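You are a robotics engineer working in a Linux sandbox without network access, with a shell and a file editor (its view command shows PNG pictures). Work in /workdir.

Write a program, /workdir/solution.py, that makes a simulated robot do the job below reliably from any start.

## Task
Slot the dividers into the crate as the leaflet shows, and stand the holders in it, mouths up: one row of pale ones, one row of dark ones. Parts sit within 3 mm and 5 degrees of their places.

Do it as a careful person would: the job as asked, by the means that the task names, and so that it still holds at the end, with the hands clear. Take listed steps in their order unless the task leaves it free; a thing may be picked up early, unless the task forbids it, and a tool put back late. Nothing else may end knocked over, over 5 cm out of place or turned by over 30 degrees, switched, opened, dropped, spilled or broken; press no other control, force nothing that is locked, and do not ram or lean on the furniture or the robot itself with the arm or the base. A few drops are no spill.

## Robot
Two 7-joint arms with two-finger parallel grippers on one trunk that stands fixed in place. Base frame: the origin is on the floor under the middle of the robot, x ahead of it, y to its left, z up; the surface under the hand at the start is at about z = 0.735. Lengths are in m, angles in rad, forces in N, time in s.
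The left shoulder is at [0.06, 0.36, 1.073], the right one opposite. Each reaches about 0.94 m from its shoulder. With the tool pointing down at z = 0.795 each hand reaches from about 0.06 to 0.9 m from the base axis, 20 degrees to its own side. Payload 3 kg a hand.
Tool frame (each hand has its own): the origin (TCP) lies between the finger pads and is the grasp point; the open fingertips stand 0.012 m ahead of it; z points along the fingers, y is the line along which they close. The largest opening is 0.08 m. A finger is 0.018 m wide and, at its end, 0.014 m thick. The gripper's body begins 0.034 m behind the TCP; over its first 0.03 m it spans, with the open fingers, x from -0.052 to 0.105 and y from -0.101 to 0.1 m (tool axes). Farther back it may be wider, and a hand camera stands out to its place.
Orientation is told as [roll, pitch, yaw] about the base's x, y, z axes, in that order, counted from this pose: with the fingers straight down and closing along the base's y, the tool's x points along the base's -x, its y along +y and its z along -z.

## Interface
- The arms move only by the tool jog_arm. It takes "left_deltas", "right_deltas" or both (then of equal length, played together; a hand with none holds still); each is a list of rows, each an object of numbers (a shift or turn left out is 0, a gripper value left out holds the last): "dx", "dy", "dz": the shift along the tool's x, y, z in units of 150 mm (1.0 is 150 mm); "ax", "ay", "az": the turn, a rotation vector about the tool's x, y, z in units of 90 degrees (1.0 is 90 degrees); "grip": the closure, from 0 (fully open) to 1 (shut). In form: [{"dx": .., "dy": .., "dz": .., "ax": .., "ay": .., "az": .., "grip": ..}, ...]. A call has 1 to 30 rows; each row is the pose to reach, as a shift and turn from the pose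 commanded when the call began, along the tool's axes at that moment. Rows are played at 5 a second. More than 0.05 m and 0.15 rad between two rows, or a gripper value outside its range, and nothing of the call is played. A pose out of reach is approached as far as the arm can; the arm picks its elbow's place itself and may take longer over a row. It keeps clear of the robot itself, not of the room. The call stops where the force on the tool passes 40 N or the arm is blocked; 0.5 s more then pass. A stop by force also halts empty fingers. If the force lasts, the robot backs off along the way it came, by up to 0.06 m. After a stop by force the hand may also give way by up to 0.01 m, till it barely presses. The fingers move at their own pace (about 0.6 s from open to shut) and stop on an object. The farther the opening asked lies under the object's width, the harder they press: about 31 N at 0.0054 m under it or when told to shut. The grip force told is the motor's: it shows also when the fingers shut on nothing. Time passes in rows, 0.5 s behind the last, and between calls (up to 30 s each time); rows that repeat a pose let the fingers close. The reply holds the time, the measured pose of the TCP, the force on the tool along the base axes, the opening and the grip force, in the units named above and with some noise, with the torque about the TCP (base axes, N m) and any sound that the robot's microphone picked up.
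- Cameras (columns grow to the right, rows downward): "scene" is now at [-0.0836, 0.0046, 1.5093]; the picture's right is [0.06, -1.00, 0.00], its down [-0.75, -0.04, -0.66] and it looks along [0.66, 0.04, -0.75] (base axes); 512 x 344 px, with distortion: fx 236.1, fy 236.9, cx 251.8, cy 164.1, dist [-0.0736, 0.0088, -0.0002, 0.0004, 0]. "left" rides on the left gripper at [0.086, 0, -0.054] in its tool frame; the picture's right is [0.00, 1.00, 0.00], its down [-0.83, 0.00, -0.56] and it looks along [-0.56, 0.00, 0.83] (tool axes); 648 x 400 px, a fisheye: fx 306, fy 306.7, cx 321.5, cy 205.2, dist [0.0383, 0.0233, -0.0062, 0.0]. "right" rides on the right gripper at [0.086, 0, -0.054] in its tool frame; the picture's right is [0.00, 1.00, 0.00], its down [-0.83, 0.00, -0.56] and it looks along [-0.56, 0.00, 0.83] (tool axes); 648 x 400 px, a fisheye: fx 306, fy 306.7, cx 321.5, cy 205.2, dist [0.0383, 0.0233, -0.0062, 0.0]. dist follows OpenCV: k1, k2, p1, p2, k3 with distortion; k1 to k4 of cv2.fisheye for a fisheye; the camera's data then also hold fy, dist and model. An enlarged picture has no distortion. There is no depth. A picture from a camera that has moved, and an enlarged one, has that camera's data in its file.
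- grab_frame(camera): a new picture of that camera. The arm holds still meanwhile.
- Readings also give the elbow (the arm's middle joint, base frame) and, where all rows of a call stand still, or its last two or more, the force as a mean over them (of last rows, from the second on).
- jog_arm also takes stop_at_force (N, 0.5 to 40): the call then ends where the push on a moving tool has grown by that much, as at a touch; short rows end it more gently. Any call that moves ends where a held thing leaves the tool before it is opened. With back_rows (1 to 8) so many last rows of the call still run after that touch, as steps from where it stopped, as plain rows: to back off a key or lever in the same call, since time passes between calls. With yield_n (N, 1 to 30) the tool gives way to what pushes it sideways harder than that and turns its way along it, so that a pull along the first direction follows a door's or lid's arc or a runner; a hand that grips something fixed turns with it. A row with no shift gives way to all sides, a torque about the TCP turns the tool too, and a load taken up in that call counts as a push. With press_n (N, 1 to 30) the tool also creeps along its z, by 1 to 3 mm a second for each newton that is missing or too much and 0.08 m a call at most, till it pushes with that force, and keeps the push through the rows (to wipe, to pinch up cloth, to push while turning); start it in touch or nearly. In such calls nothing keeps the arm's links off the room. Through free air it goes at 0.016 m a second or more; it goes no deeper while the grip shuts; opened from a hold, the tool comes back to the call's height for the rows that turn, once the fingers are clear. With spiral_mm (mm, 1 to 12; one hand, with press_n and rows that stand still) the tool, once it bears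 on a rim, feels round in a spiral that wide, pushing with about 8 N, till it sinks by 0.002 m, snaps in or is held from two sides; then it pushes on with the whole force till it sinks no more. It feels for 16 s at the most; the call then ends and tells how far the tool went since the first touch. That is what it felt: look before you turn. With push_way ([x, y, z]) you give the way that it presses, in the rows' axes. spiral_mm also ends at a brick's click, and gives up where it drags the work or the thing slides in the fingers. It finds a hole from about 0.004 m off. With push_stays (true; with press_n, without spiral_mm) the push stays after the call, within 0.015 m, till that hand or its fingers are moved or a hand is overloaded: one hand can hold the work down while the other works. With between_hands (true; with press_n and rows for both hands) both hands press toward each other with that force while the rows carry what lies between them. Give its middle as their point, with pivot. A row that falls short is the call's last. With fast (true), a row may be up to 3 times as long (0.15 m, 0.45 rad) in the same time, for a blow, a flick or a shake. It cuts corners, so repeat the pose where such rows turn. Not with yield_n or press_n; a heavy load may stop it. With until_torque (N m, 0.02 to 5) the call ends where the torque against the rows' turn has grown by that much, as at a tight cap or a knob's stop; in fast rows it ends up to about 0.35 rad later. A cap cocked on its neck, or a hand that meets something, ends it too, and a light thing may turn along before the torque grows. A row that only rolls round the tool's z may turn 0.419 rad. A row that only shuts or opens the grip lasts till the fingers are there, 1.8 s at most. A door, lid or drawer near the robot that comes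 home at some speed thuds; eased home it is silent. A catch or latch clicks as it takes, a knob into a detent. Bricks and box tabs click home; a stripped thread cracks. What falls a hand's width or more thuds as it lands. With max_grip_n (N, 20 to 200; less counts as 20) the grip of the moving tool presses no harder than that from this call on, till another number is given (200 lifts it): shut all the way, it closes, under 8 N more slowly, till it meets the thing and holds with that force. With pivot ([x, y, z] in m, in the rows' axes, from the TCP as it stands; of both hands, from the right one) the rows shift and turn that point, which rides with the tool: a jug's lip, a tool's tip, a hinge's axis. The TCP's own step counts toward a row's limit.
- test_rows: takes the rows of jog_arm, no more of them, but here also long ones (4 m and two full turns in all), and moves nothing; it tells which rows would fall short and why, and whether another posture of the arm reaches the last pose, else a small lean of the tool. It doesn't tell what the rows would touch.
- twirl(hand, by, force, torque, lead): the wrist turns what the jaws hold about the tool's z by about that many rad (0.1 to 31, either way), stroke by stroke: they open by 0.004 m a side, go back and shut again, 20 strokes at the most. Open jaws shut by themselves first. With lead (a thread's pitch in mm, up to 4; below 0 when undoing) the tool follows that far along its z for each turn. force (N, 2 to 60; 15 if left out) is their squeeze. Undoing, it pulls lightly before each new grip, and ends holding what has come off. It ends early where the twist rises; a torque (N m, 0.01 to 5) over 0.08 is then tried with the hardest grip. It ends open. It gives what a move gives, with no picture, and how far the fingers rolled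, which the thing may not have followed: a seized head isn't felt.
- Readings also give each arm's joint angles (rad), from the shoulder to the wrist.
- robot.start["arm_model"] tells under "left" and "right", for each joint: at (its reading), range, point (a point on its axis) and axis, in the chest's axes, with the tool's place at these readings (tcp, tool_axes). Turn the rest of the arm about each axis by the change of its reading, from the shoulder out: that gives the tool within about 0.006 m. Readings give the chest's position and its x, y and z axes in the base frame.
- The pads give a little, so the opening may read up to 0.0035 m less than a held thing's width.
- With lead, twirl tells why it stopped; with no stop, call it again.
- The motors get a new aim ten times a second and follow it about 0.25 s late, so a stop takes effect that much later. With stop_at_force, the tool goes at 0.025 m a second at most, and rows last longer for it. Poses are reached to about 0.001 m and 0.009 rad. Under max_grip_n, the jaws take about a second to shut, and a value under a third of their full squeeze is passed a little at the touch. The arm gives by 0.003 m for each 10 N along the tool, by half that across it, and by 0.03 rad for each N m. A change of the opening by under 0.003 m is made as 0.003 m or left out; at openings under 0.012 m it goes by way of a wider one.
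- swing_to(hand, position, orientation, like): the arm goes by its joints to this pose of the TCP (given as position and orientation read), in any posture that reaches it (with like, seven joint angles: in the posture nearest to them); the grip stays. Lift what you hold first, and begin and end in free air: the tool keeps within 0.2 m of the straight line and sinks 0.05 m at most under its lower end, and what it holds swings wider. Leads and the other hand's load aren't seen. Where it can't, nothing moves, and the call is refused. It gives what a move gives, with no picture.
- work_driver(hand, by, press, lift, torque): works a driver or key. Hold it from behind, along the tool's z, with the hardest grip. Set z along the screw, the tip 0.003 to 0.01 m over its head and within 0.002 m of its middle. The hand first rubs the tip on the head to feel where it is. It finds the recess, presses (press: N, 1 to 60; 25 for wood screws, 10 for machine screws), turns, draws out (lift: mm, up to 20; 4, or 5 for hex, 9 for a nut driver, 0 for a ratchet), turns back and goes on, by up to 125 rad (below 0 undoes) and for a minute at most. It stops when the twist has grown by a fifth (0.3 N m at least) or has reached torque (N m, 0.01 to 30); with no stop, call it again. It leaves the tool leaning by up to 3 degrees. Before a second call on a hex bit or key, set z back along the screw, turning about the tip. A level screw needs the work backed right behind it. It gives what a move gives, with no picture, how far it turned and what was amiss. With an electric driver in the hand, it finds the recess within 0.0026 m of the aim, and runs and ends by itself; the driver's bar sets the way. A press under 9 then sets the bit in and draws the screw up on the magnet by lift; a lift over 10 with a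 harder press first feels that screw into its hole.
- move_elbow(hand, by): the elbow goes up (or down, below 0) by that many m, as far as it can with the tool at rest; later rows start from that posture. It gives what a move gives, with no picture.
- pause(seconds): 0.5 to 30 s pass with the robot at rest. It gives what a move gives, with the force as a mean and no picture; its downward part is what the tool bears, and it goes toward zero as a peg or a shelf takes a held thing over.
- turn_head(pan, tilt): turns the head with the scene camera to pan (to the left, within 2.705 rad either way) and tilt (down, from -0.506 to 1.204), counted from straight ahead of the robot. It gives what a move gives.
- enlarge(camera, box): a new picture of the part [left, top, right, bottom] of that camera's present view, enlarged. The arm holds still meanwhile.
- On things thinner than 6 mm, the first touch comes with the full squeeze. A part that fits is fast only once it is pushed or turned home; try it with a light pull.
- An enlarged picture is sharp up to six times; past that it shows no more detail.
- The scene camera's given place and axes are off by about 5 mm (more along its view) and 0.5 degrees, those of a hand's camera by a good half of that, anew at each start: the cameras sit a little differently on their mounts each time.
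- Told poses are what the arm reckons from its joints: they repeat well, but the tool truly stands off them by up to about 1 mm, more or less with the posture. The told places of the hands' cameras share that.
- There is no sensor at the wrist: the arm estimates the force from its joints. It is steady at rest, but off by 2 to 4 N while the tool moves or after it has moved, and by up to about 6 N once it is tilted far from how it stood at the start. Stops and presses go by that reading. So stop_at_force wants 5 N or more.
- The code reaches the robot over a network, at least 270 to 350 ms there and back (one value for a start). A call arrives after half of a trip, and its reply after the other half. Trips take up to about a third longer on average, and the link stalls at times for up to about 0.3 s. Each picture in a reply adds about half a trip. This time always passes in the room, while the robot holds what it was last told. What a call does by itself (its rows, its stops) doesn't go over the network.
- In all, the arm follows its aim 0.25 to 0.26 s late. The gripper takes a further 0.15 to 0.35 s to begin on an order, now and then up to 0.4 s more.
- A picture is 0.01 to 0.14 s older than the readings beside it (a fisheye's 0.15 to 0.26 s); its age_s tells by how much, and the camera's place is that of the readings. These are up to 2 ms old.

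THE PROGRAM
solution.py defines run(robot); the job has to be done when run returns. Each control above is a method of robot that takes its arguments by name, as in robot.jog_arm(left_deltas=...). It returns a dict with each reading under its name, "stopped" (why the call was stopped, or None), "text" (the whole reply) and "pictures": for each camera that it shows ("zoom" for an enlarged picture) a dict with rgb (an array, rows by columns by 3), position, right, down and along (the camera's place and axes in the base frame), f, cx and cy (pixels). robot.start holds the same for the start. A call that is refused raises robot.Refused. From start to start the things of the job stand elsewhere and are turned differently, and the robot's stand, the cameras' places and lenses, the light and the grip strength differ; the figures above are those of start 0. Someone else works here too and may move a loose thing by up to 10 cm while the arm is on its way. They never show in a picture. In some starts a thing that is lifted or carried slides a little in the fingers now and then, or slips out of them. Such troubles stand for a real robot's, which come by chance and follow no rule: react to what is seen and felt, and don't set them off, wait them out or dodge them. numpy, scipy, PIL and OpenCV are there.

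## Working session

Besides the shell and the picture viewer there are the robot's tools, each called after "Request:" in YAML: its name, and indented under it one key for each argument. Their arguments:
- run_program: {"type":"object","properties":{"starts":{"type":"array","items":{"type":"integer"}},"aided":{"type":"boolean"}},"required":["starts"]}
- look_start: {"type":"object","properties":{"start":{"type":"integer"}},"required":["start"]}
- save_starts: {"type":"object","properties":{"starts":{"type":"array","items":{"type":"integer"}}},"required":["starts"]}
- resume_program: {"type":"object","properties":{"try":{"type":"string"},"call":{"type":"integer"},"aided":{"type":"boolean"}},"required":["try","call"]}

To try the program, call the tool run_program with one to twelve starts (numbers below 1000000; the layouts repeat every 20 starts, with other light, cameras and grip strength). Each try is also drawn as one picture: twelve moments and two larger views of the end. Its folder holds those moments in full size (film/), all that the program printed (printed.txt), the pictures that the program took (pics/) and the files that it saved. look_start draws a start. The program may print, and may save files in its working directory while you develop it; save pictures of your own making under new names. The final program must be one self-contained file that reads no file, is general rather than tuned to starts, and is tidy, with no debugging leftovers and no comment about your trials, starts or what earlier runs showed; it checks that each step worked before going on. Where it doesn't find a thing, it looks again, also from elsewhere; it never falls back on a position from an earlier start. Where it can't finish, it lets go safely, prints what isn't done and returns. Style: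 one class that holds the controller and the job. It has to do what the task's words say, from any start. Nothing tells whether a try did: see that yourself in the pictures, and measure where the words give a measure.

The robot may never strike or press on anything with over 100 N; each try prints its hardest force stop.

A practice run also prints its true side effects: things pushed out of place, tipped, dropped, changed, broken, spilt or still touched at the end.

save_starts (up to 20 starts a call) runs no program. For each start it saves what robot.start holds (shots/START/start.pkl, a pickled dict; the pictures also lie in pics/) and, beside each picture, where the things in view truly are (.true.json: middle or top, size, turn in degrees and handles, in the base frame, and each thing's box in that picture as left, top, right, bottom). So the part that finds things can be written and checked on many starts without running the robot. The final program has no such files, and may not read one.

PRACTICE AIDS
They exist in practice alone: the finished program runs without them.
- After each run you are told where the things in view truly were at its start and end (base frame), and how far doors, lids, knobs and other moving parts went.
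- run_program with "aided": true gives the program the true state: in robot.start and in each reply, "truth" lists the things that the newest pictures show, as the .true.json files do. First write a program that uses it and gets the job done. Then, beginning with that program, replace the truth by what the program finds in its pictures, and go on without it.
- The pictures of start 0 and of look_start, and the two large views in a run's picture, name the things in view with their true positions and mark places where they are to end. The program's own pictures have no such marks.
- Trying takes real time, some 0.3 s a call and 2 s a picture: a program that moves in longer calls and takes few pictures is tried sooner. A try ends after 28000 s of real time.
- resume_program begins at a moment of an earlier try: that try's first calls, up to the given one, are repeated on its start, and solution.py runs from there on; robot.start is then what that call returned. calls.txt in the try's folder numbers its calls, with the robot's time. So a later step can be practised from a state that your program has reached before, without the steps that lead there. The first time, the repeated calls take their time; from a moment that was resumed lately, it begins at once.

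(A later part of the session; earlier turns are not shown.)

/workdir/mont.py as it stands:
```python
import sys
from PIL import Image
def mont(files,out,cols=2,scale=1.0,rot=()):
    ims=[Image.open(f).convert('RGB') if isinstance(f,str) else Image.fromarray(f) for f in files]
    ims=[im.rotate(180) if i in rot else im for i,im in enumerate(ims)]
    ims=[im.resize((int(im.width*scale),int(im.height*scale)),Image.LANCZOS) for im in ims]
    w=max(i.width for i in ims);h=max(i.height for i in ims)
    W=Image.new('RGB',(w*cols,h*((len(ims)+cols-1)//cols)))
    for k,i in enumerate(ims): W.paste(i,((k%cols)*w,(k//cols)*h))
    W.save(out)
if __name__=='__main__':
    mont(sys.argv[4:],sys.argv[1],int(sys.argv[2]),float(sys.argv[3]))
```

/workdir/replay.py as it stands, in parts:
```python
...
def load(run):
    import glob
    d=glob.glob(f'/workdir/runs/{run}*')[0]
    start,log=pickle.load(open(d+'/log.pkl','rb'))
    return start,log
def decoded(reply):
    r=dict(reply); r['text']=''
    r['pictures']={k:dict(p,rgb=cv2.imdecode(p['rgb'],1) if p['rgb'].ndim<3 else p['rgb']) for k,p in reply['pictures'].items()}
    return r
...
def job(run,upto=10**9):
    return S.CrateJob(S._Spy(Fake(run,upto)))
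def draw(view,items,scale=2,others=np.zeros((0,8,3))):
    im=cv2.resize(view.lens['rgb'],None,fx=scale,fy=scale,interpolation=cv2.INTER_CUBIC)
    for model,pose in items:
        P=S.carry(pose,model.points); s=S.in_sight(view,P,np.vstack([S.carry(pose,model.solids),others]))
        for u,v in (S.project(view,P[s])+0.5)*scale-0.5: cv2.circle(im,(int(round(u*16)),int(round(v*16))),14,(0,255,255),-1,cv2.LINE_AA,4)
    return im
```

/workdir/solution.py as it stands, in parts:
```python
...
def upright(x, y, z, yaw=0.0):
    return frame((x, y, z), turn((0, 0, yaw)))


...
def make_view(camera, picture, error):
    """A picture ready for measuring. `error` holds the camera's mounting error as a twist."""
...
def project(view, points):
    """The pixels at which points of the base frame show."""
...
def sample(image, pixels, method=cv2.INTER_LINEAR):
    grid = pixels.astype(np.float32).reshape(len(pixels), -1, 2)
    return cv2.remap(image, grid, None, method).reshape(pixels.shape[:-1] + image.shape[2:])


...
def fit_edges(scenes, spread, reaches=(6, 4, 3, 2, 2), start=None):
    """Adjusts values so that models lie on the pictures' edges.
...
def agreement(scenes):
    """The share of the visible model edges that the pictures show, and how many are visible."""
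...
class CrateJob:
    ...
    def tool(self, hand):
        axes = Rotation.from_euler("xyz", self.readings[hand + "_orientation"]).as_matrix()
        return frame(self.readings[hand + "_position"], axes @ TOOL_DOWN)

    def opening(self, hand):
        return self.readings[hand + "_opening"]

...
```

```bash
cd /workdir; cat > show.sh <<'EOF'
#!/bin/bash
# show.sh run from to [pattern-to-drop]
awk -v a=$2 -v b=$3 '{ if (match($0,/^ *\[[0-9]+/)) { n=substr($0,RSTART,RLENGTH); gsub(/[^0-9]/,"",n); cur=n+0 } if (cur>=a && cur<=b) print }' runs/$1*/printed.txt | grep -v '^ *$' | grep -vE "${4:-ZZZ}" | sed -E 's/ s0\.[0-9]+( b[0-9]+)? err/ err/; s/stopped in row ([0-9]+) \([a-z]+ hand\): the forc[e]?( on the tool changed by as much as was asked)?/stop\1/; s/ e\[[^]]*\]//g; s/, /,/g' | cut -c1-${W:-190}
EOF
chmod +x show.sh; for s in 0 1 2; do echo == $s; ./show.sh 008_start$s 34 62 "update crate|TEXT..'stop|^      "; done
```

```text
== 0
[36 82s] update long 0.8543 m[-0.1,-0.4,0.0,-0.8,0.4,-0.9]
[39 90s] gripped long(0.435,0.000,0.772 y90.1 l0.0 err 0.1,0.3,0.0 0.1d t0) 0.0058 m[0.4,0.1,0.2,2.0,2.0,-1.2]
[40 90s] better fit[s0.32 n85] fit[s0.65 n94]
[40 90s] load long(0.435,0.003,0.761 y90.0 l1.7 err -0.4,3.3,-11.0 0.0d t0) fit[s0.65 n94] m[-3.4,0.5,10.9,-29.5,3.5,0.3]
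[44 97s] better fit[s0.39 n334] fit[s0.84 n273]
[44 97s] load long(0.631,-0.007,0.851 y110.3 l2.3 err 0.8,0.3,-2.2 -0.7d t2) fit[s0.84 n273] m[-0.6,0.6,2.2,11.4,5.5,4.9]
[44 97s] searched crate(0.629,-0.005,0.770 y-69.4 l0.0 err -11.4,-3.6,0.0 -0.4d t0) fit[s0.84 n400]
[44 97s] off 0.0088
[47 101s] better fit[s0.68 n332] fit[s0.83 n300]
[47 101s] load long(0.640,-0.001,0.843 y110.6 l0.1 err 1.1,-0.1,-1.1 -0.4d t1) fit[s0.83 n300] m[-0.5,0.6,1.5,11.1,7.5,6.1]
[47 101s] off 0.0004
[48 109s] lowered None -0.0017 [-2.8,0.7,1.8]
[49 109s] better fit[s0.23 n51] fit[s0.41 n65]
[49 109s] better fit[s0.41 n65] fit[s0.49 n58]
[49 109s] load long(0.639,0.004,0.761 y110.7 l2.4 err -1.2,5.1,-11.3 -0.3d t1) fit[s0.49 n58] m[-4.7,0.0,11.4,0.4,-42.1,-0.5]
[49 109s] seated m[6.2,-0.4,-11.3,10.9,-39.6,4.0]
[53 117s] better fit[s0.23 n364] fit[s0.58 n355]
[53 117s] load long(0.641,-0.004,0.850 y110.0 l1.0 err 0.2,0.6,-4.2 -0.0d t2) fit[s0.58 n355] m[-1.1,0.5,3.8,-5.6,-19.8,5.5]
[53 117s] off 0.0042
[56 120s] load long(0.640,-0.002,0.844 y110.4 l2.3 err 0.9,0.0,-1.8 -0.6d t2) fit[s0.85 n281] m[-0.6,0.6,1.5,11.2,6.8,6.1]
[56 120s] off 0.0019
[59 123s] better fit[s0.67 n331] fit[s0.84 n300]
[59 123s] load long(0.640,-0.001,0.842 y111.0 l0.4 err 0.7,-0.2,-1.6 -0.0d t1) fit[s0.84 n300] m[-0.4,0.7,1.2,10.7,5.7,5.5]
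[59 123s] off 0.0012
[62 126s] better fit[s0.68 n331] fit[s0.84 n299]
[62 126s] load long(0.639,-0.001,0.842 y110.5 l0.1 err 0.4,0.1,-0.9 -0.5d t1) fit[s0.84 n299] m[-0.4,0.6,1.0,11.1,5.7,5.9]
[62 126s] off 0.0005
== 1
[36 82s] update long 0.8398 m[-0.8,0.6,0.2,0.2,0.0,0.1]
[39 90s] gripped long(0.385,0.099,0.772 y89.9 l0.0 err -0.1,-1.1,0.0 -0.1d t0) 0.0059 m[0.3,0.1,-0.4,2.0,-3.0,-1.1]
[40 90s] better fit[s0.56 n86] fit[s0.70 n92]
[40 90s] better fit[s0.70 n92] fit[s0.77 n91]
[40 90s] load long(0.385,0.097,0.766 y-90.1 l1.0 err -0.2,-2.7,-6.1 -0.1d t0) fit[s0.77 n91] m[-1.5,-0.4,6.8,17.0,4.1,1.9]
[44 97s] better fit[s0.46 n334] fit[s0.90 n317]
[44 97s] load long(0.534,0.105,0.849 y-78.1 l1.3 err 0.4,-1.5,0.1 -0.1d t1) fit[s0.90 n317] m[-0.4,-1.0,0.0,-2.7,10.6,-1.6]
[44 97s] off 0.0019
[47 100s] better fit[s0.82 n324] fit[s0.91 n322]
[47 100s] load long(0.534,0.104,0.842 y-78.1 l0.3 err 0.4,-0.9,0.2 -0.1d t0) fit[s0.91 n322] m[-0.3,-1.0,-0.2,-2.0,10.1,-1.1]
[47 100s] off 0.0003
[48 109s] lowered stop29 0.0008 [-2.1,0.6,0.0]
[49 109s] better fit[s0.54 n86] fit[s0.70 n55]
[49 109s] load long(0.535,0.103,0.766 y-78.0 l0.9 err 1.5,-2.3,-6.1 -0.0d t0) fit[s0.70 n55] m[-1.9,-0.2,6.9,2.4,23.8,-2.3]
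[49 109s] seated m[0.8,0.8,-6.0,-2.0,15.5,2.9]
[53 116s] better fit[s0.50 n337] fit[s0.90 n324]
[53 116s] load long(0.534,0.105,0.849 y-78.1 l1.0 err 0.2,-1.6,0.7 -0.1d t1) fit[s0.90 n324] m[-0.4,-1.0,0.1,-2.4,11.3,-1.4]
[53 116s] off 0.0013
[56 120s] better fit[s0.82 n325] fit[s0.90 n325]
[56 120s] load long(0.534,0.104,0.842 y-78.1 l0.5 err 0.4,-1.2,1.1 -0.1d t1) fit[s0.90 n325] m[-0.4,-1.0,-0.0,-1.8,11.7,-1.2]
[56 120s] off 0.0004
[57 128s] lowered None 0.0003 [-4.6,-0.2,7.0]
[58 128s] better fit[s0.29 n86] fit[s0.44 n62]
[58 128s] better fit[s0.44 n62] fit[s0.49 n58]
[58 128s] load long(0.536,0.099,0.765 y-78.5 l2.8 err 2.2,-5.8,-7.3 -0.5d t0) fit[s0.49 n58] m[-4.0,0.0,7.9,-1.3,-39.6,3.0]
[58 128s] seated m[6.1,0.7,-7.2,-3.7,-48.2,-5.0]
[62 136s] better fit[s0.33 n361] fit[s0.90 n328]
[62 136s] load long(0.533,0.108,0.850 y-78.0 l2.7 err 0.1,-1.7,0.7 -0.0d t2) fit[s0.90 n328] m[-0.4,-1.0,0.1,-1.9,13.4,-1.6]
[62 136s] off 0.0061
== 2
[36 80s] update long 0.8268 m[0.3,0.1,0.1,-0.9,0.8,-1.3]
[39 88s] gripped long(0.385,0.001,0.772 y90.0 l0.0 err 0.2,0.5,0.0 -0.0d t0) 0.0060 m[0.3,0.1,0.0,-2.0,-2.0,3.1]
[40 88s] better fit[s0.28 n51] fit[s0.44 n71]
[40 88s] load long(0.386,0.000,0.772 y89.8 l0.1 err 1.1,0.2,-0.1 -0.2d t0) fit[s0.44 n71] m[0.0,0.0,0.0,0.0,0.0,0.0]
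[44 95s] load long(0.537,-0.025,0.842 y83.2 l0.7 err 0.5,0.6,-0.2 0.2d t0) fit[s0.77 n275] m[-0.2,0.1,-0.3,8.0,0.9,-0.4]
[44 95s] off 0.0021
[47 98s] better fit[s0.78 n281] fit[s0.85 n281]
[47 98s] load long(0.537,-0.025,0.842 y82.5 l0.5 err 0.7,0.7,0.0 -0.5d t0) fit[s0.85 n281] m[-0.2,0.6,-0.3,8.6,5.2,3.7]
[47 98s] off 0.0013
[50 101s] better fit[s0.78 n287] fit[s0.87 n286]
[50 101s] load long(0.536,-0.025,0.843 y82.4 l0.4 err 0.3,-0.0,0.5 -0.6d t1) fit[s0.87 n286] m[-0.1,0.8,-0.7,9.0,6.4,5.2]
[50 101s] off 0.0015
[53 104s] better fit[s0.79 n283] fit[s0.88 n282]
[53 104s] load long(0.536,-0.025,0.842 y82.9 l0.4 err 0.3,0.1,-0.1 -0.1d t1) fit[s0.88 n282] m[-0.2,0.8,-0.5,8.9,7.0,5.6]
[53 104s] off 0.0003
[54 110s] lowered stop16 0.0359 [0.0,-0.2,-0.5]
[55 111s] lowered stop3 0.0346 [0.5,1.2,-0.5]
[56 113s] lowered stop4 0.0327 [0.3,0.4,-2.1]
[57 113s] better fit[s0.31 n50] fit[s0.46 n66]
[57 113s] load long(0.537,-0.015,0.787 y83.0 l13.6 err 1.5,7.0,-18.7 0.0d t11) fit[s0.46 n66] m[-4.8,0.4,17.6,-3.7,-224.2,1.4]
[57 113s] seated m[16.9,0.6,16.1,8.2,-236.6,3.6]
[61 120s] better fit[s0.16 n325] fit[s0.25 n344]
[61 120s] better fit[s0.25 n344] fit[s0.34 n315]
[61 120s] load long(0.537,-0.025,0.843 y82.9 l0.3 err 0.2,2.3,-19.1 -0.1d t3) fit[s0.34 n315] m[-4.8,0.4,17.6,-3.7,-224.2,1.4]
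real 187 cpu 25 calls 61
```

```bash
cd /workdir && cat > t5.py <<'EOF'
from replay import *
ims=[]
for run in ('008_start0','008_start1'):
    st,log=load(run)
    p=decoded(log[39][2])['pictures']; p=list(p.values())[0]['rgb']
    ims.append(cv2.resize(p[:,200:440],None,fx=2.4,fy=2.4,interpolation=cv2.INTER_CUBIC))
mont(ims,'/tmp/a.png',2,1)
EOF
python3 t5.py;  for s in 7 8; do echo == $s; ./show.sh 008_start$s 56 90 "update crate|TEXT..'stop|^      "; done
```

```text
== 7
[59 123s] update short 0.7902 m[0.5,0.0,-0.0,0.1,0.1,0.5]
[62 131s] gripped short(0.640,-0.150,0.772 y0.0 l0.0 err 0.2,0.4,0.0 0.0d t0) 0.0055 m[0.3,-0.2,0.2,-2.0,-0.0,1.7]
[63 131s] better fit[s0.19 n47] fit[s0.29 n46]
[63 131s] better fit[s0.29 n46] fit[s0.40 n50]
[63 131s] load short(0.640,-0.148,0.772 y179.9 l0.1 err 0.2,1.9,0.2 -0.1d t0) fit[s0.40 n50] m[0.0,0.0,0.0,0.0,0.0,0.0]
[68 143s] load short(0.611,-0.008,0.842 y7.8 l0.1 err -0.4,-0.1,0.0 -0.2d t0) fit[s0.36 n66] m[0.0,0.0,0.0,0.0,0.0,0.0]
real 195 cpu 24 calls 68
== 8
[58 125s] update short 0.8043 m[-0.1,0.1,-0.0,-0.0,0.0,1.1]
[61 133s] gripped short(0.640,-0.248,0.772 y0.1 l0.0 err 0.4,0.9,0.0 0.1d t0) 0.0056 m[-0.2,-0.9,-0.2,-2.0,-0.0,3.2]
[62 133s] better fit[s0.13 n44] fit[s0.40 n36]
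[62 133s] load short(0.641,-0.249,0.772 y-0.0 l0.1 err 0.9,0.2,-0.1 -0.0d t0) fit[s0.40 n36] m[0.0,0.0,0.0,0.0,0.0,0.0]
[66 141s] better fit[s0.51 n67] fit[s0.58 n64]
[66 141s] load short(0.622,-0.080,0.827 y-8.2 l9.6 err 19.3,-1.2,-14.8 -0.2d t0) fit[s0.58 n64] m[-16.0,0.4,18.4,-9.2,-169.7,2.2]
[66 141s] off 0.0240
[69 144s] better fit[s0.52 n91] fit[s0.65 n80]
[69 144s] load short(0.607,-0.079,0.849 y-8.4 l1.5 err 19.8,-1.6,-11.2 0.6d t10) fit[s0.65 n80] m[-18.2,0.5,12.3,-12.4,-194.4,1.5]
[69 144s] off 0.0041
[72 147s] load short(0.604,-0.078,0.842 y-8.4 l0.4 err 20.1,-2.1,-11.8 0.6d t11) fit[s0.66 n82] m[-18.2,0.5,12.0,-10.9,-197.7,1.3]
[72 147s] off 0.0006
[73 152s] lowered stop16 0.0341 [0.4,-0.1,-0.4]
[74 154s] lowered stop5 0.0298 [0.0,-0.5,1.4]
[75 156s] lowered stop4 0.0297 [0.7,-0.2,0.8]
[76 156s] better fit[s0.35 n26] fit[s0.45 n32]
[76 156s] load short(0.617,-0.080,0.787 y-8.1 l12.6 err 32.7,-3.9,-25.1 -0.1d t22) fit[s0.45 n32] m[-34.2,-0.2,19.9,8.3,28.1,-0.9]
[76 156s] seated m[6.7,-0.5,15.6,-14.2,220.0,3.3]
[80 163s] load short(0.603,-0.077,0.842 y-7.8 l0.4 err 37.6,-5.3,-17.4 0.2d t10) fit[s0.38 n41] m[-34.2,-0.2,19.9,8.3,28.1,-0.9]
real 233 cpu 27 calls 80
```

View /tmp/a.png

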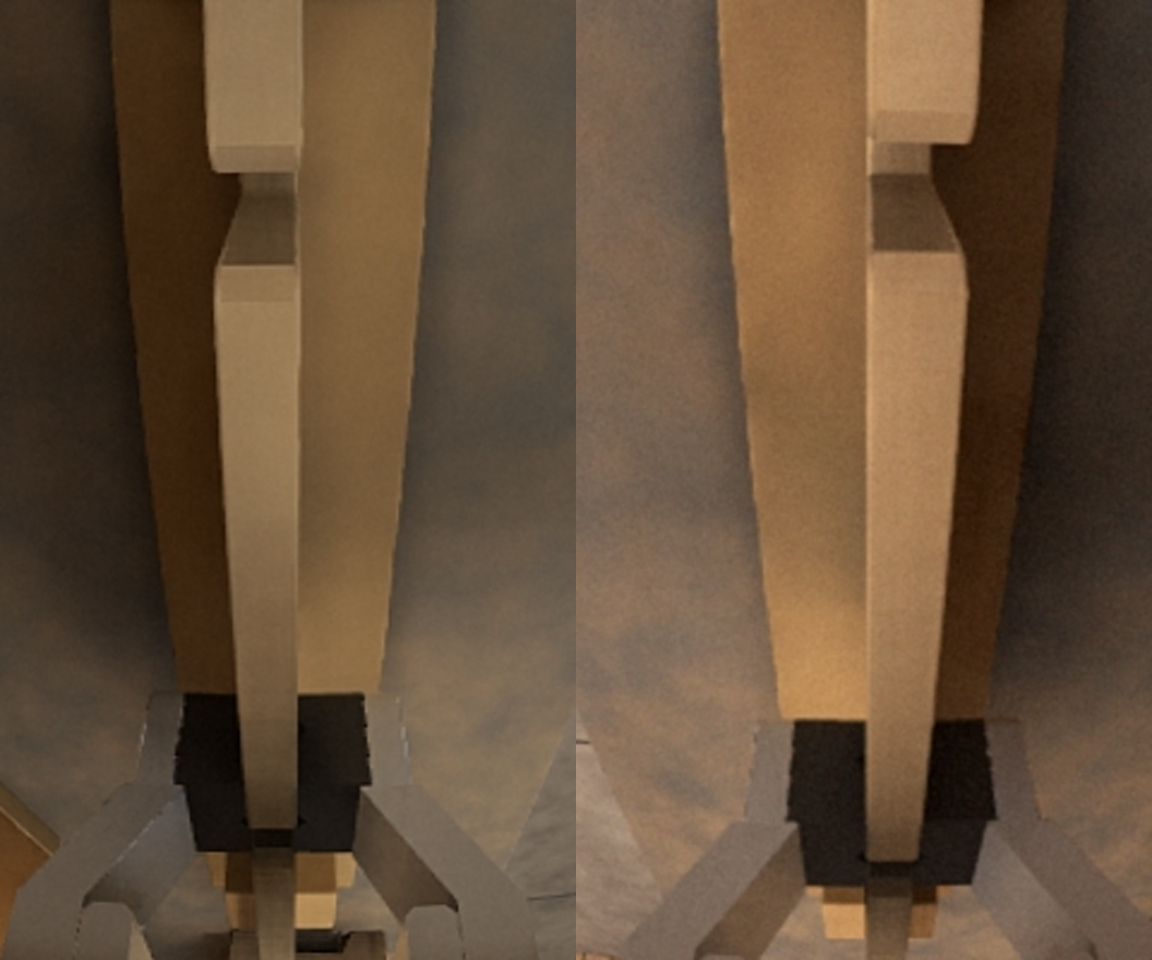

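```bash
cd /workdir && cat > t5.py <<'EOF'
from replay import *
ims=[]
st,log=load('008_start3')
for i in (12,35):
    print(log[i][0],log[i][1].get('camera'))
    p=decoded(log[i][2])['pictures']; p=list(p.values())[0]['rgb']
    c=p[270:400,130:520].astype(np.float32)
    c=(255*(c/255)**0.6).astype(np.uint8)
    ims.append(cv2.resize(c,None,fx=3.4,fy=3.4,interpolation=cv2.INTER_CUBIC))
mont(ims,'/tmp/a.png',1,1)
EOF
python3 t5.py
```

```text
grab_frame left
enlarge scene
```

View /tmp/a.png

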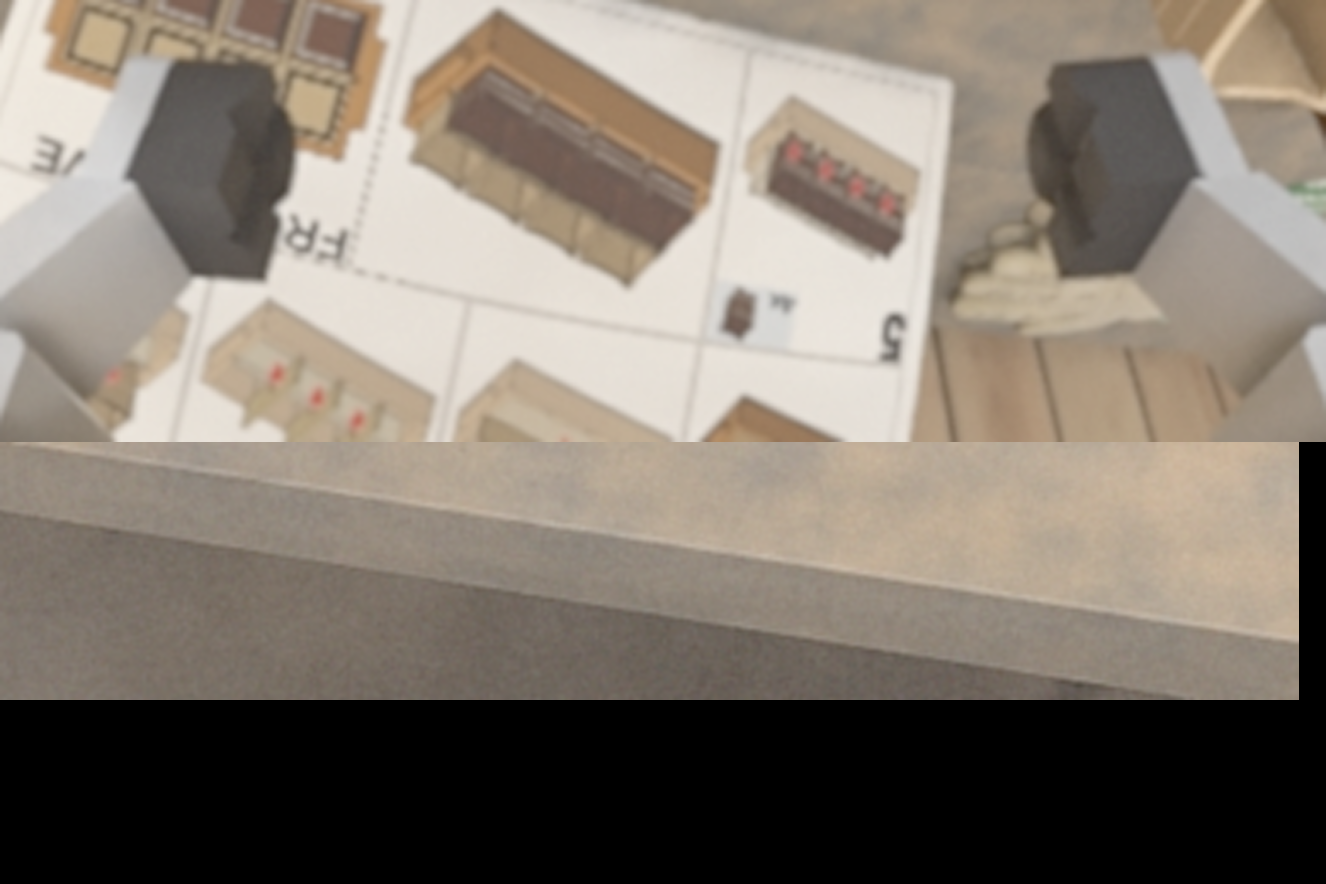

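```bash
cd /workdir && for s in 3 6 9; do echo == $s; ./show.sh 008_start$s 34 400 | grep -E "lost|searched|TEXT..'[^s]|left the tool|TRUTH|better" | cut -c1-170 | grep -v better; done; W=260 ./show.sh 008_start9 228 400 "update crate|^      " | head -50
```

```text
== 3
== 6
== 9
   [221] TEXT ['heard: thud','stopped in row 9 (right hand): the held thing left the tool']
[222 482s] lost dark(0.325,-0.274,0.796 y145.4 l0.4 err -39.3,-54.7,-2.3 4.4d t43)
   TRUTH [('carry',[0.457,0.002,0.77],-87.0,0),('long ',[0.457,0.002,0.772],-87.0,0),('short',[0.461,-0.073,0.772],-177.0,0),('short',[0.457,0.002,0.772],-177.0,0),('shor
   TRUTH [('carry',[0.457,0.002,0.77],-87.0,0),('long ',[0.457,0.002,0.772],-87.0,0),('short',[0.461,-0.073,0.772],-177.0,0),('short',[0.457,0.002,0.772],-177.0,0),('shor
[233 500s] searched dark(0.413,0.039,0.794 y2.7 l0.0 err 0.8,-74.1,-8.0 -1.3d t0) fit[s0.31 n162]
   TRUTH [('carry',[0.457,0.002,0.77],-87.0,0),('long ',[0.457,0.002,0.772],-87.0,0),('short',[0.461,-0.073,0.772],-177.0,0),('short',[0.457,0.002,0.772],-177.0,0),('shor
[244 517s] searched dark(0.411,0.039,0.794 y4.2 l0.0 err -1.4,-74.4,-8.0 0.2d t0) fit[s0.27 n157]
   TRUTH [('carry',[0.457,0.002,0.77],-87.0,0),('long ',[0.457,0.002,0.772],-87.0,0),('short',[0.461,-0.073,0.772],-177.0,0),('short',[0.457,0.002,0.772],-177.0,0),('shor
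[255 534s] searched dark(0.413,0.038,0.794 y0.3 l0.0 err 0.8,-74.8,-8.0 -3.7d t0) fit[s0.32 n173]
   TRUTH [('carry',[0.457,0.002,0.77],-87.0,0),('long ',[0.457,0.002,0.772],-87.0,0),('short',[0.461,-0.073,0.772],-177.0,0),('short',[0.457,0.002,0.772],-177.0,0),('shor
[266 552s] searched dark(0.413,0.039,0.794 y2.4 l0.0 err 0.9,-74.2,-8.0 -1.6d t0) fit[s0.32 n164]
   TRUTH [('carry',[0.457,0.002,0.77],-87.0,0),('long ',[0.457,0.002,0.772],-87.0,0),('short',[0.461,-0.073,0.772],-177.0,0),('short',[0.457,0.002,0.772],-177.0,0),('shor
[277 570s] searched dark(0.413,0.039,0.794 y2.3 l0.0 err 1.3,-74.1,-8.0 -1.7d t0) fit[s0.40 n117]
   TRUTH [('carry',[0.457,0.002,0.77],-87.0,0),('long ',[0.457,0.002,0.772],-87.0,0),('short',[0.461,-0.073,0.772],-177.0,0),('short',[0.457,0.002,0.772],-177.0,0),('shor
[231 487s] guesses 0.78 0.70 0.42 0.33 0.25 0.23 0.21 0.21 0.18 0.18 0.18 0.17 0.12 0.10 0.05
[231 487s] truth
   TRUTH [('carry',[0.457,0.002,0.77],-87.0,0),('long ',[0.457,0.002,0.772],-87.0,0),('short',[0.461,-0.073,0.772],-177.0,0),('short',[0.457,0.002,0.772],-177.0,0),('short',[0.453,0.078,0.772],-177.0,0),('bare ',[0.488,0.119,0.802],-87.0,0),('bare ',[0.492,0.0
[231 487s] plan dark(0.413,0.039,0.794 y2.7 l0.0 err 0.8,-74.1,-8.0 -1.3d t0) left 1.6914
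[233 500s] update dark 0.3122 m[-1.4,1.6,0.1,-0.1,-0.1,27.6]
[233 500s] searched dark(0.413,0.039,0.794 y2.7 l0.0 err 0.8,-74.1,-8.0 -1.3d t0) fit[s0.31 n162]
[242 505s] guesses 0.78 0.71 0.43 0.33 0.24 0.23 0.21 0.19 0.18 0.18 0.18 0.11 0.10 0.04
[242 505s] truth
   TRUTH [('carry',[0.457,0.002,0.77],-87.0,0),('long ',[0.457,0.002,0.772],-87.0,0),('short',[0.461,-0.073,0.772],-177.0,0),('short',[0.457,0.002,0.772],-177.0,0),('short',[0.453,0.078,0.772],-177.0,0),('bare ',[0.488,0.119,0.802],-87.0,0),('bare ',[0.492,0.0
[242 505s] plan dark(0.411,0.039,0.794 y4.2 l0.0 err -1.4,-74.4,-8.0 0.2d t0) left 1.6894
[244 517s] update dark 0.2708 m[-0.2,1.9,0.1,-0.0,-0.1,15.7]
[244 517s] searched dark(0.411,0.039,0.794 y4.2 l0.0 err -1.4,-74.4,-8.0 0.2d t0) fit[s0.27 n157]
[253 522s] guesses 0.78 0.71 0.41 0.33 0.24 0.22 0.21 0.18 0.18 0.18 0.17 0.12 0.10 0.05
[253 522s] truth
   TRUTH [('carry',[0.457,0.002,0.77],-87.0,0),('long ',[0.457,0.002,0.772],-87.0,0),('short',[0.461,-0.073,0.772],-177.0,0),('short',[0.457,0.002,0.772],-177.0,0),('short',[0.453,0.078,0.772],-177.0,0),('bare ',[0.488,0.119,0.802],-87.0,0),('bare ',[0.492,0.0
[253 522s] plan dark(0.413,0.038,0.794 y0.3 l0.0 err 0.8,-74.8,-8.0 -3.7d t0) left 1.6926
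[255 534s] update dark 0.2971 m[-0.9,2.3,0.1,-0.1,-0.0,24.5]
[255 534s] searched dark(0.413,0.038,0.794 y0.3 l0.0 err 0.8,-74.8,-8.0 -3.7d t0) fit[s0.32 n173]
[264 539s] guesses 0.78 0.70 0.41 0.33 0.24 0.22 0.21 0.20 0.18 0.18 0.18 0.18 0.11 0.09 0.03
[264 539s] truth
   TRUTH [('carry',[0.457,0.002,0.77],-87.0,0),('long ',[0.457,0.002,0.772],-87.0,0),('short',[0.461,-0.073,0.772],-177.0,0),('short',[0.457,0.002,0.772],-177.0,0),('short',[0.453,0.078,0.772],-177.0,0),('bare ',[0.488,0.119,0.802],-87.0,0),('bare ',[0.492,0.0
[264 539s] plan dark(0.413,0.039,0.794 y2.4 l0.0 err 0.9,-74.2,-8.0 -1.6d t0) left 1.6916
[266 552s] update dark 0.3209 m[-1.6,1.6,0.2,-0.1,-0.1,8.8]
[266 552s] searched dark(0.413,0.039,0.794 y2.4 l0.0 err 0.9,-74.2,-8.0 -1.6d t0) fit[s0.32 n164]
[275 557s] guesses 0.78 0.71 0.42 0.33 0.24 0.23 0.20 0.19 0.19 0.18 0.18 0.12 0.11 0.06
[275 557s] truth
   TRUTH [('carry',[0.457,0.002,0.77],-87.0,0),('long ',[0.457,0.002,0.772],-87.0,0),('short',[0.461,-0.073,0.772],-177.0,0),('short',[0.457,0.002,0.772],-177.0,0),('short',[0.453,0.078,0.772],-177.0,0),('bare ',[0.488,0.119,0.802],-87.0,0),('bare ',[0.492,0.0
[275 557s] plan dark(0.413,0.039,0.794 y2.3 l0.0 err 1.3,-74.1,-8.0 -1.7d t0) left 1.6920
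[277 570s] update dark 0.3251 m[-1.9,1.7,0.3,-0.1,-0.1,19.3]
[277 570s] searched dark(0.413,0.039,0.794 y2.3 l0.0 err 1.3,-74.1,-8.0 -1.7d t0) fit[s0.40 n117]
[286 574s] guesses 0.78 0.71 0.42 0.33 0.24 0.22 0.21 0.18 0.18 0.18 0.18 0.11 0.10 0.05
[286 574s] truth
   TRUTH [('carry',[0.457,0.002,0.77],-87.0,0),('long ',[0.457,0.002,0.772],-87.0,0),('short',[0.461,-0.073,0.772],-177.0,0),('short',[0.457,0.002,0.772],-177.0,0),('short',[0.453,0.078,0.772],-177.0,0),('bare ',[0.488,0.119,0.802],-87.0,0),('bare ',[0.492,0.0
real 756 cpu 63 calls 286
```

View /workdir/runs/008_start9/film.png

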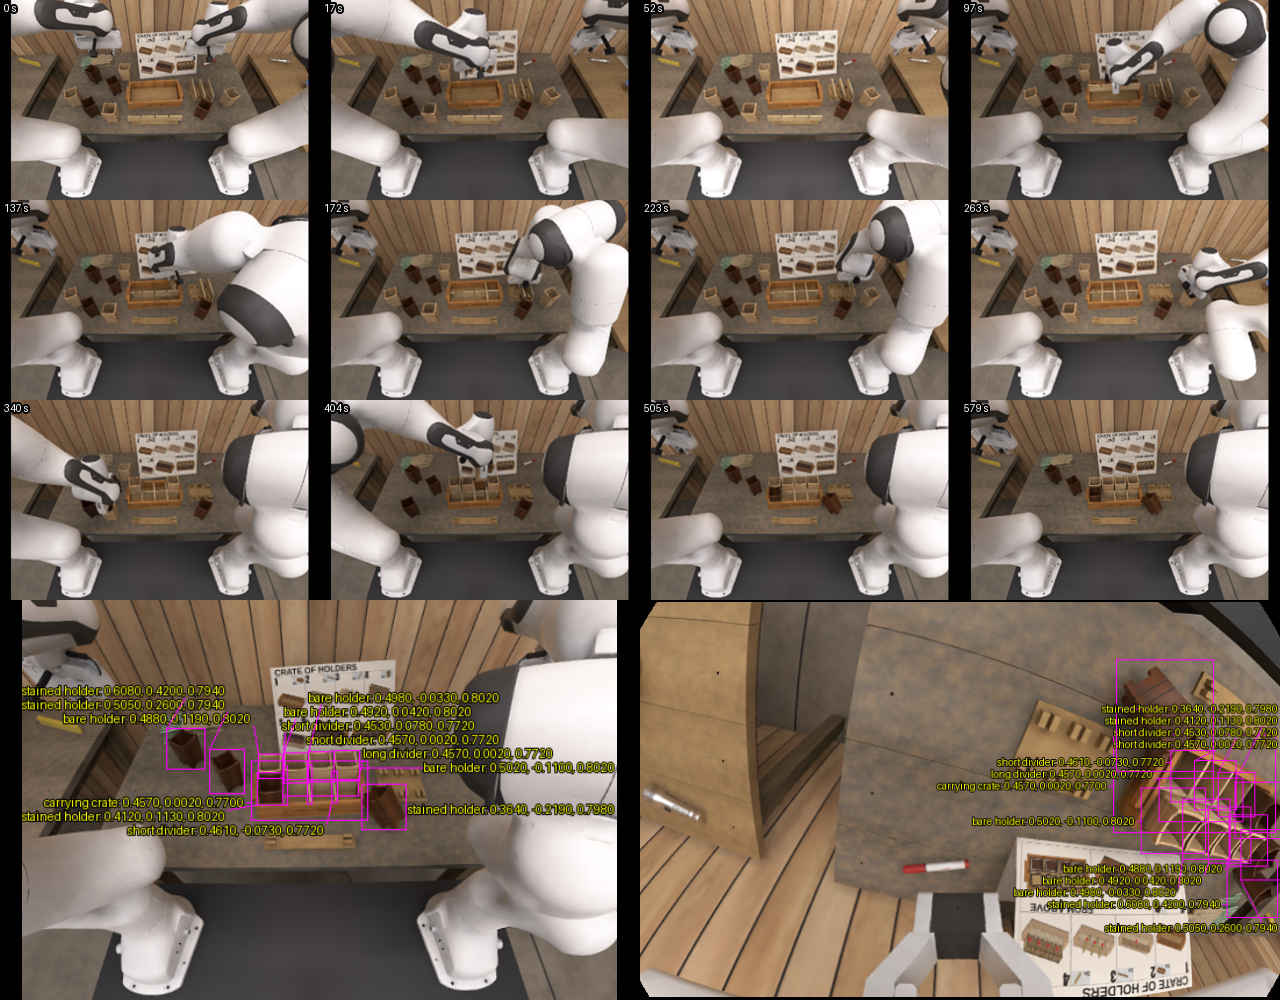

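```bash
cd /workdir && cat > t6.py <<'EOF'
from replay import *
import sys, io, contextlib
from solution import *
def pad(px,yo,tip,top,yf):
    lines=[([(px,0.003,tip),(px,yo,tip),(px,yo,top),(-px,yo,top),(-px,0.003,top)],False)]
    L=[]
    return lines
def padmodel(px,yo,tip,top,s):
    # fixed number of samples
    segs=[((px,s*0.003,tip),(px,s*yo,tip),5),((px,s*yo,tip),(px,s*yo,top),10),((px,s*yo,top),(-px,s*yo,top),9),((-px,s*yo,top),(-px,s*0.003,top),5)]
    P=[];W=[]
    for a,b,n in segs:
        a,b=np.array(a),np.array(b)
        P+=[a+(b-a)*(k+1)/(n+1) for k in range(n)];W+=[(b-a)/np.linalg.norm(b-a)]*n
    return Record(points=np.array(P),ways=np.array(W),spans=np.full(len(P),0.002),solids=np.zeros((0,8,3)))
data=[]
for run in ['007_start4','007_start5']+['008_start%d'%k for k in (0,1,2,3,6,7,8,9)]:
    j=job(run,33)
    got={}
    oc=j.calibrate
    def cal(views,things):
        oc(views,things); got['v'],got['t']=views,things
    j.calibrate=cal
    ov=j.view_of
    def vo(c,p):
        v=ov(c,p); v.opening=j.opening(c) if c!='scene' else None; return v
    j.view_of=vo
    with contextlib.redirect_stdout(io.StringIO()):
        try: j.run()
        except End: pass
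    hv=[v for v in got['v'] if v.camera!='scene']
    data.append((run,[dict(camera=v.camera,lens=v.lens,tool=v.tool,opening=v.opening,hands=v.hands) for v in got['v']],{k:e.copy() for k,e in j.errors.items()},[(t.kind,t.pose) for t in got['t']],j.robot.r.start['truth']))
    print(run,{k:np.round(e*1000,1).tolist() for k,e in j.errors.items() if k!='scene'},flush=True)
pickle.dump(data,open('cal.pkl','wb'))
EOF
time python3 t6.py
```

```text
007_start4 {'left': [-1.3, -1.2, -4.2, -1.4, 10.0, -0.8], 'right': [1.2, -1.8, -0.6, -1.8, -3.5, -3.5]}
007_start5 {'left': [1.7, 0.9, -1.1, 4.9, 3.4, 2.1], 'right': [0.6, 2.2, -1.0, 1.6, 0.2, -0.7]}
008_start0 {'left': [-0.9, -0.1, 5.7, -4.9, -3.1, 2.5], 'right': [3.2, 0.5, -2.5, 2.7, -0.2, -1.7]}
008_start1 {'left': [-3.5, -0.2, 4.1, 0.6, 2.6, 1.5], 'right': [-2.4, 0.5, -2.6, -2.1, 0.5, -2.0]}
008_start2 {'left': [2.9, -1.5, -0.8, -0.7, 1.9, -2.0], 'right': [0.6, -0.8, -1.0, -6.6, 0.3, -3.7]}
008_start3 {'left': [-1.3, 0.6, 0.1, -3.3, -0.0, 2.6], 'right': [0.4, 1.0, 5.2, 4.2, 0.5, 0.6]}
008_start6 {'left': [1.5, 2.3, 4.8, -2.4, 3.6, -1.2], 'right': [-0.5, 1.9, 2.8, 3.5, 2.5, 4.2]}
008_start7 {'left': [2.4, -1.9, 4.0, -3.3, 3.7, -1.4], 'right': [1.3, 3.6, -0.6, -2.2, -2.3, -4.3]}
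008_start8 {'left': [1.3, 3.6, -1.2, -3.8, 4.9, 2.7], 'right': [-0.1, 1.6, 0.1, 3.3, 2.2, -1.3]}
008_start9 {'left': [0.5, 0.4, -1.7, -1.7, 3.1, -3.9], 'right': [1.1, 0.3, -0.9, 1.8, -1.4, 0.0]}
real	3m50.944s
user	4m3.387s
sys	0m2.498s
```

```bash
cd /workdir && cat > t7.py <<'EOF'
from replay import *
from solution import *
def padmodel(px,yo,tip,top,s):
    segs=[((px,s*0.003,tip),(px,s*yo,tip),5),((px,s*yo,tip),(px,s*yo,top),10),((px,s*yo,top),(-px,s*yo,top),9),((-px,s*yo,top),(-px,s*0.003,top),5)]
    P=[];W=[]
    for a,b,n in segs:
        a,b=np.array(a),np.array(b)
        P+=[a+(b-a)*(k+1)/(n+1) for k in range(n)];W+=[(b-a)/np.linalg.norm(b-a)]*n
    return Record(points=np.array(P),ways=np.array(W),spans=np.full(len(P),0.002),solids=np.zeros((0,8,3)))
data=pickle.load(open('cal.pkl','rb'))
none=np.zeros((0,8,3))
res=[];ims=[]
p0=np.array([0.009,0.0095,0.010,-0.009])
for run,vs,errs,things,truth in data:
    views=[]
    for d in vs:
        if d['camera']=='scene': continue
        v=make_view(d['camera'],d['lens'],errs[d['camera']]); v.tool=d['tool']; v.opening=d['opening']; views.append(v)
    def scenes(x):
        return [(v,padmodel(*(p0+x),s),v.tool@upright(0,s*v.opening/2,0),none) for v in views for s in (-1,1)]
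    x,e=fit_edges(scenes,[0.003]*4,(10,8,6,4,3,3,2,2))
    print(run,(p0+x)*1000,agreement(scenes(x)),sorted({v.opening for v in views}))
    res.append(p0+x)
    if len(ims)<2:
        v=views[-1]; ims.append(draw(v,[(padmodel(*(p0+x),s),v.tool@upright(0,s*v.opening/2,0)) for s in (-1,1)],3)[800:1200,400:1560])
print(np.median(res,0)*1000)
mont(ims,'/tmp/a.png',1,1)
EOF
python3 t7.py
```

```text
007_start4 [ 9.7379  8.7611  8.0919 -5.6202] (np.float64(0.8759205575802083), np.float64(388.4923063220081)) [0.0799]
007_start5 [ 9.6831  8.6902  8.0432 -5.6363] (np.float64(0.7078955281367448), np.float64(395.96357817939366)) [0.0799]
008_start0 [10.5981  8.0959  8.0655 -6.2139] (np.float64(0.5588313007716527), np.float64(401.98800005910044)) [0.0799]
008_start1 [ 9.9657  8.1731  7.8129 -5.6568] (np.float64(0.6575809368578712), np.float64(399.5301275660889)) [0.0799]
008_start2 [11.3591  8.4976  7.0026 -6.2459] (np.float64(0.4634741584813447), np.float64(393.5090785312993)) [0.08]
008_start3 [ 9.5383  8.9065  8.3641 -5.818 ] (np.float64(0.8780375123612715), np.float64(407.1673163809602)) [0.08]
008_start6 [ 9.663   8.5299  8.2298 -5.6242] (np.float64(0.7800404892931658), np.float64(411.6574531852814)) [0.0801]
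008_start7 [ 9.3337  8.6371  8.5582 -5.9174] (np.float64(0.6099187532541815), np.float64(403.8133545801624)) [0.08]
008_start8 [ 9.3957  9.5893  7.9997 -5.9287] (np.float64(0.5742083990408123), np.float64(399.39676764829755)) [0.08]
008_start9 [ 9.3106  8.651   8.3249 -5.8843] (np.float64(0.8024620449178507), np.float64(394.1847172131296)) [0.0799]
[ 9.6731  8.6441  8.0787 -5.8511]
```

View /tmp/a.png

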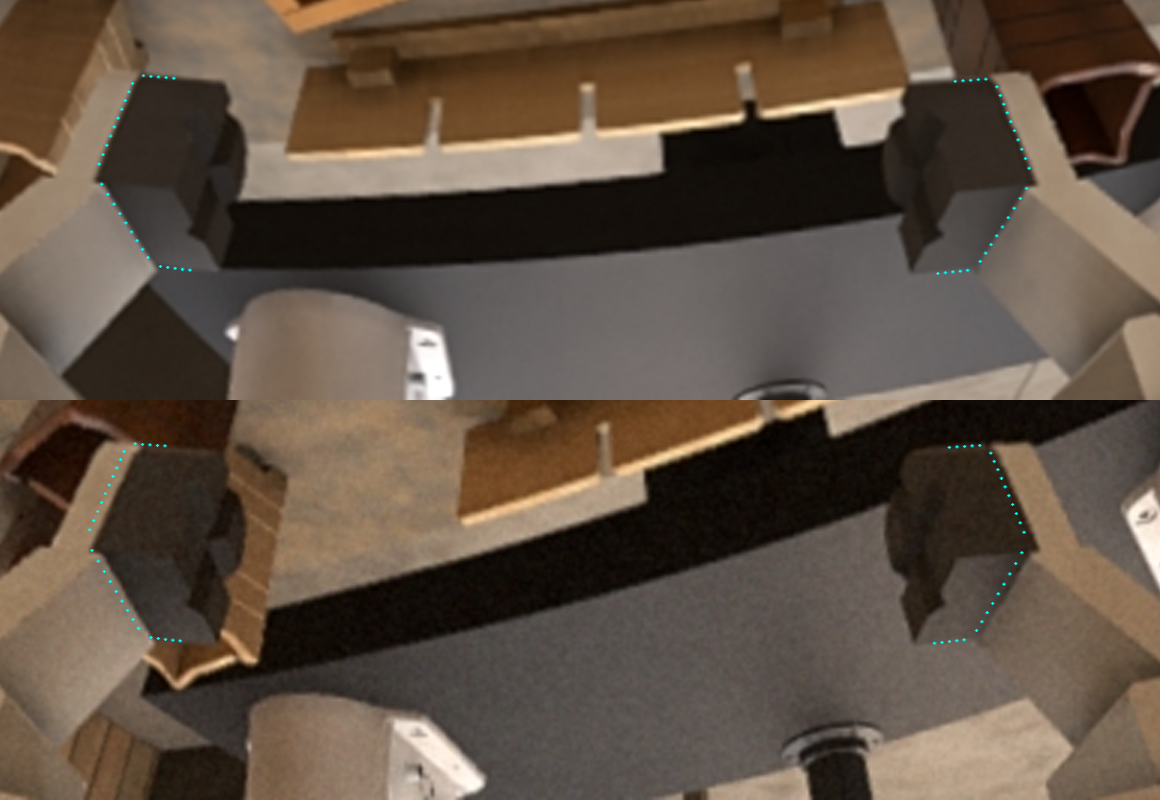

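```bash
cd /workdir && cat > t8.py <<'EOF'
from replay import *
from solution import *
data={d[0]:d for d in pickle.load(open('cal.pkl','rb'))}
run='008_start9'; errs=data[run][2]
st,log=load(run)
ims=[]
def ortho(v,cx,cy,z,w=0.16):
    xs=np.arange(cx+0.10,cx-0.10,-0.0005); ys=np.arange(cy+w,cy-w,-0.0005)
    P=np.stack([*np.meshgrid(xs,ys,indexing='ij'),np.full((len(xs),len(ys)),z)],-1)
    im=sample(v.lens['rgb'],project(v,P)).copy()
    for k in range(0,im.shape[1],40): im[::4,k]=(0,255,255)
    for k in range(0,im.shape[0],40): im[k,::4]=(0,255,255)
    return im
for i,c in ((224,(0.49,-0.305)),(225,(0.285,0.0))):
    for k in range(221,231):
        r=decoded(log[k][2])
        for p in r['pictures'].values():
            v=make_view('scene',p,errs['scene'])
            if log[k][0]=='enlarge' and np.linalg.norm(project(v,np.array([*c,0.74]))-(256,173))<175:
                ims+=[ortho(v,*c,0.743),ortho(v,*c,0.763)]; print(k); break
        else: continue
        break
mont(ims,'/tmp/a.png',2,1)
EOF
python3 t8.py
```

```text
223
224
```

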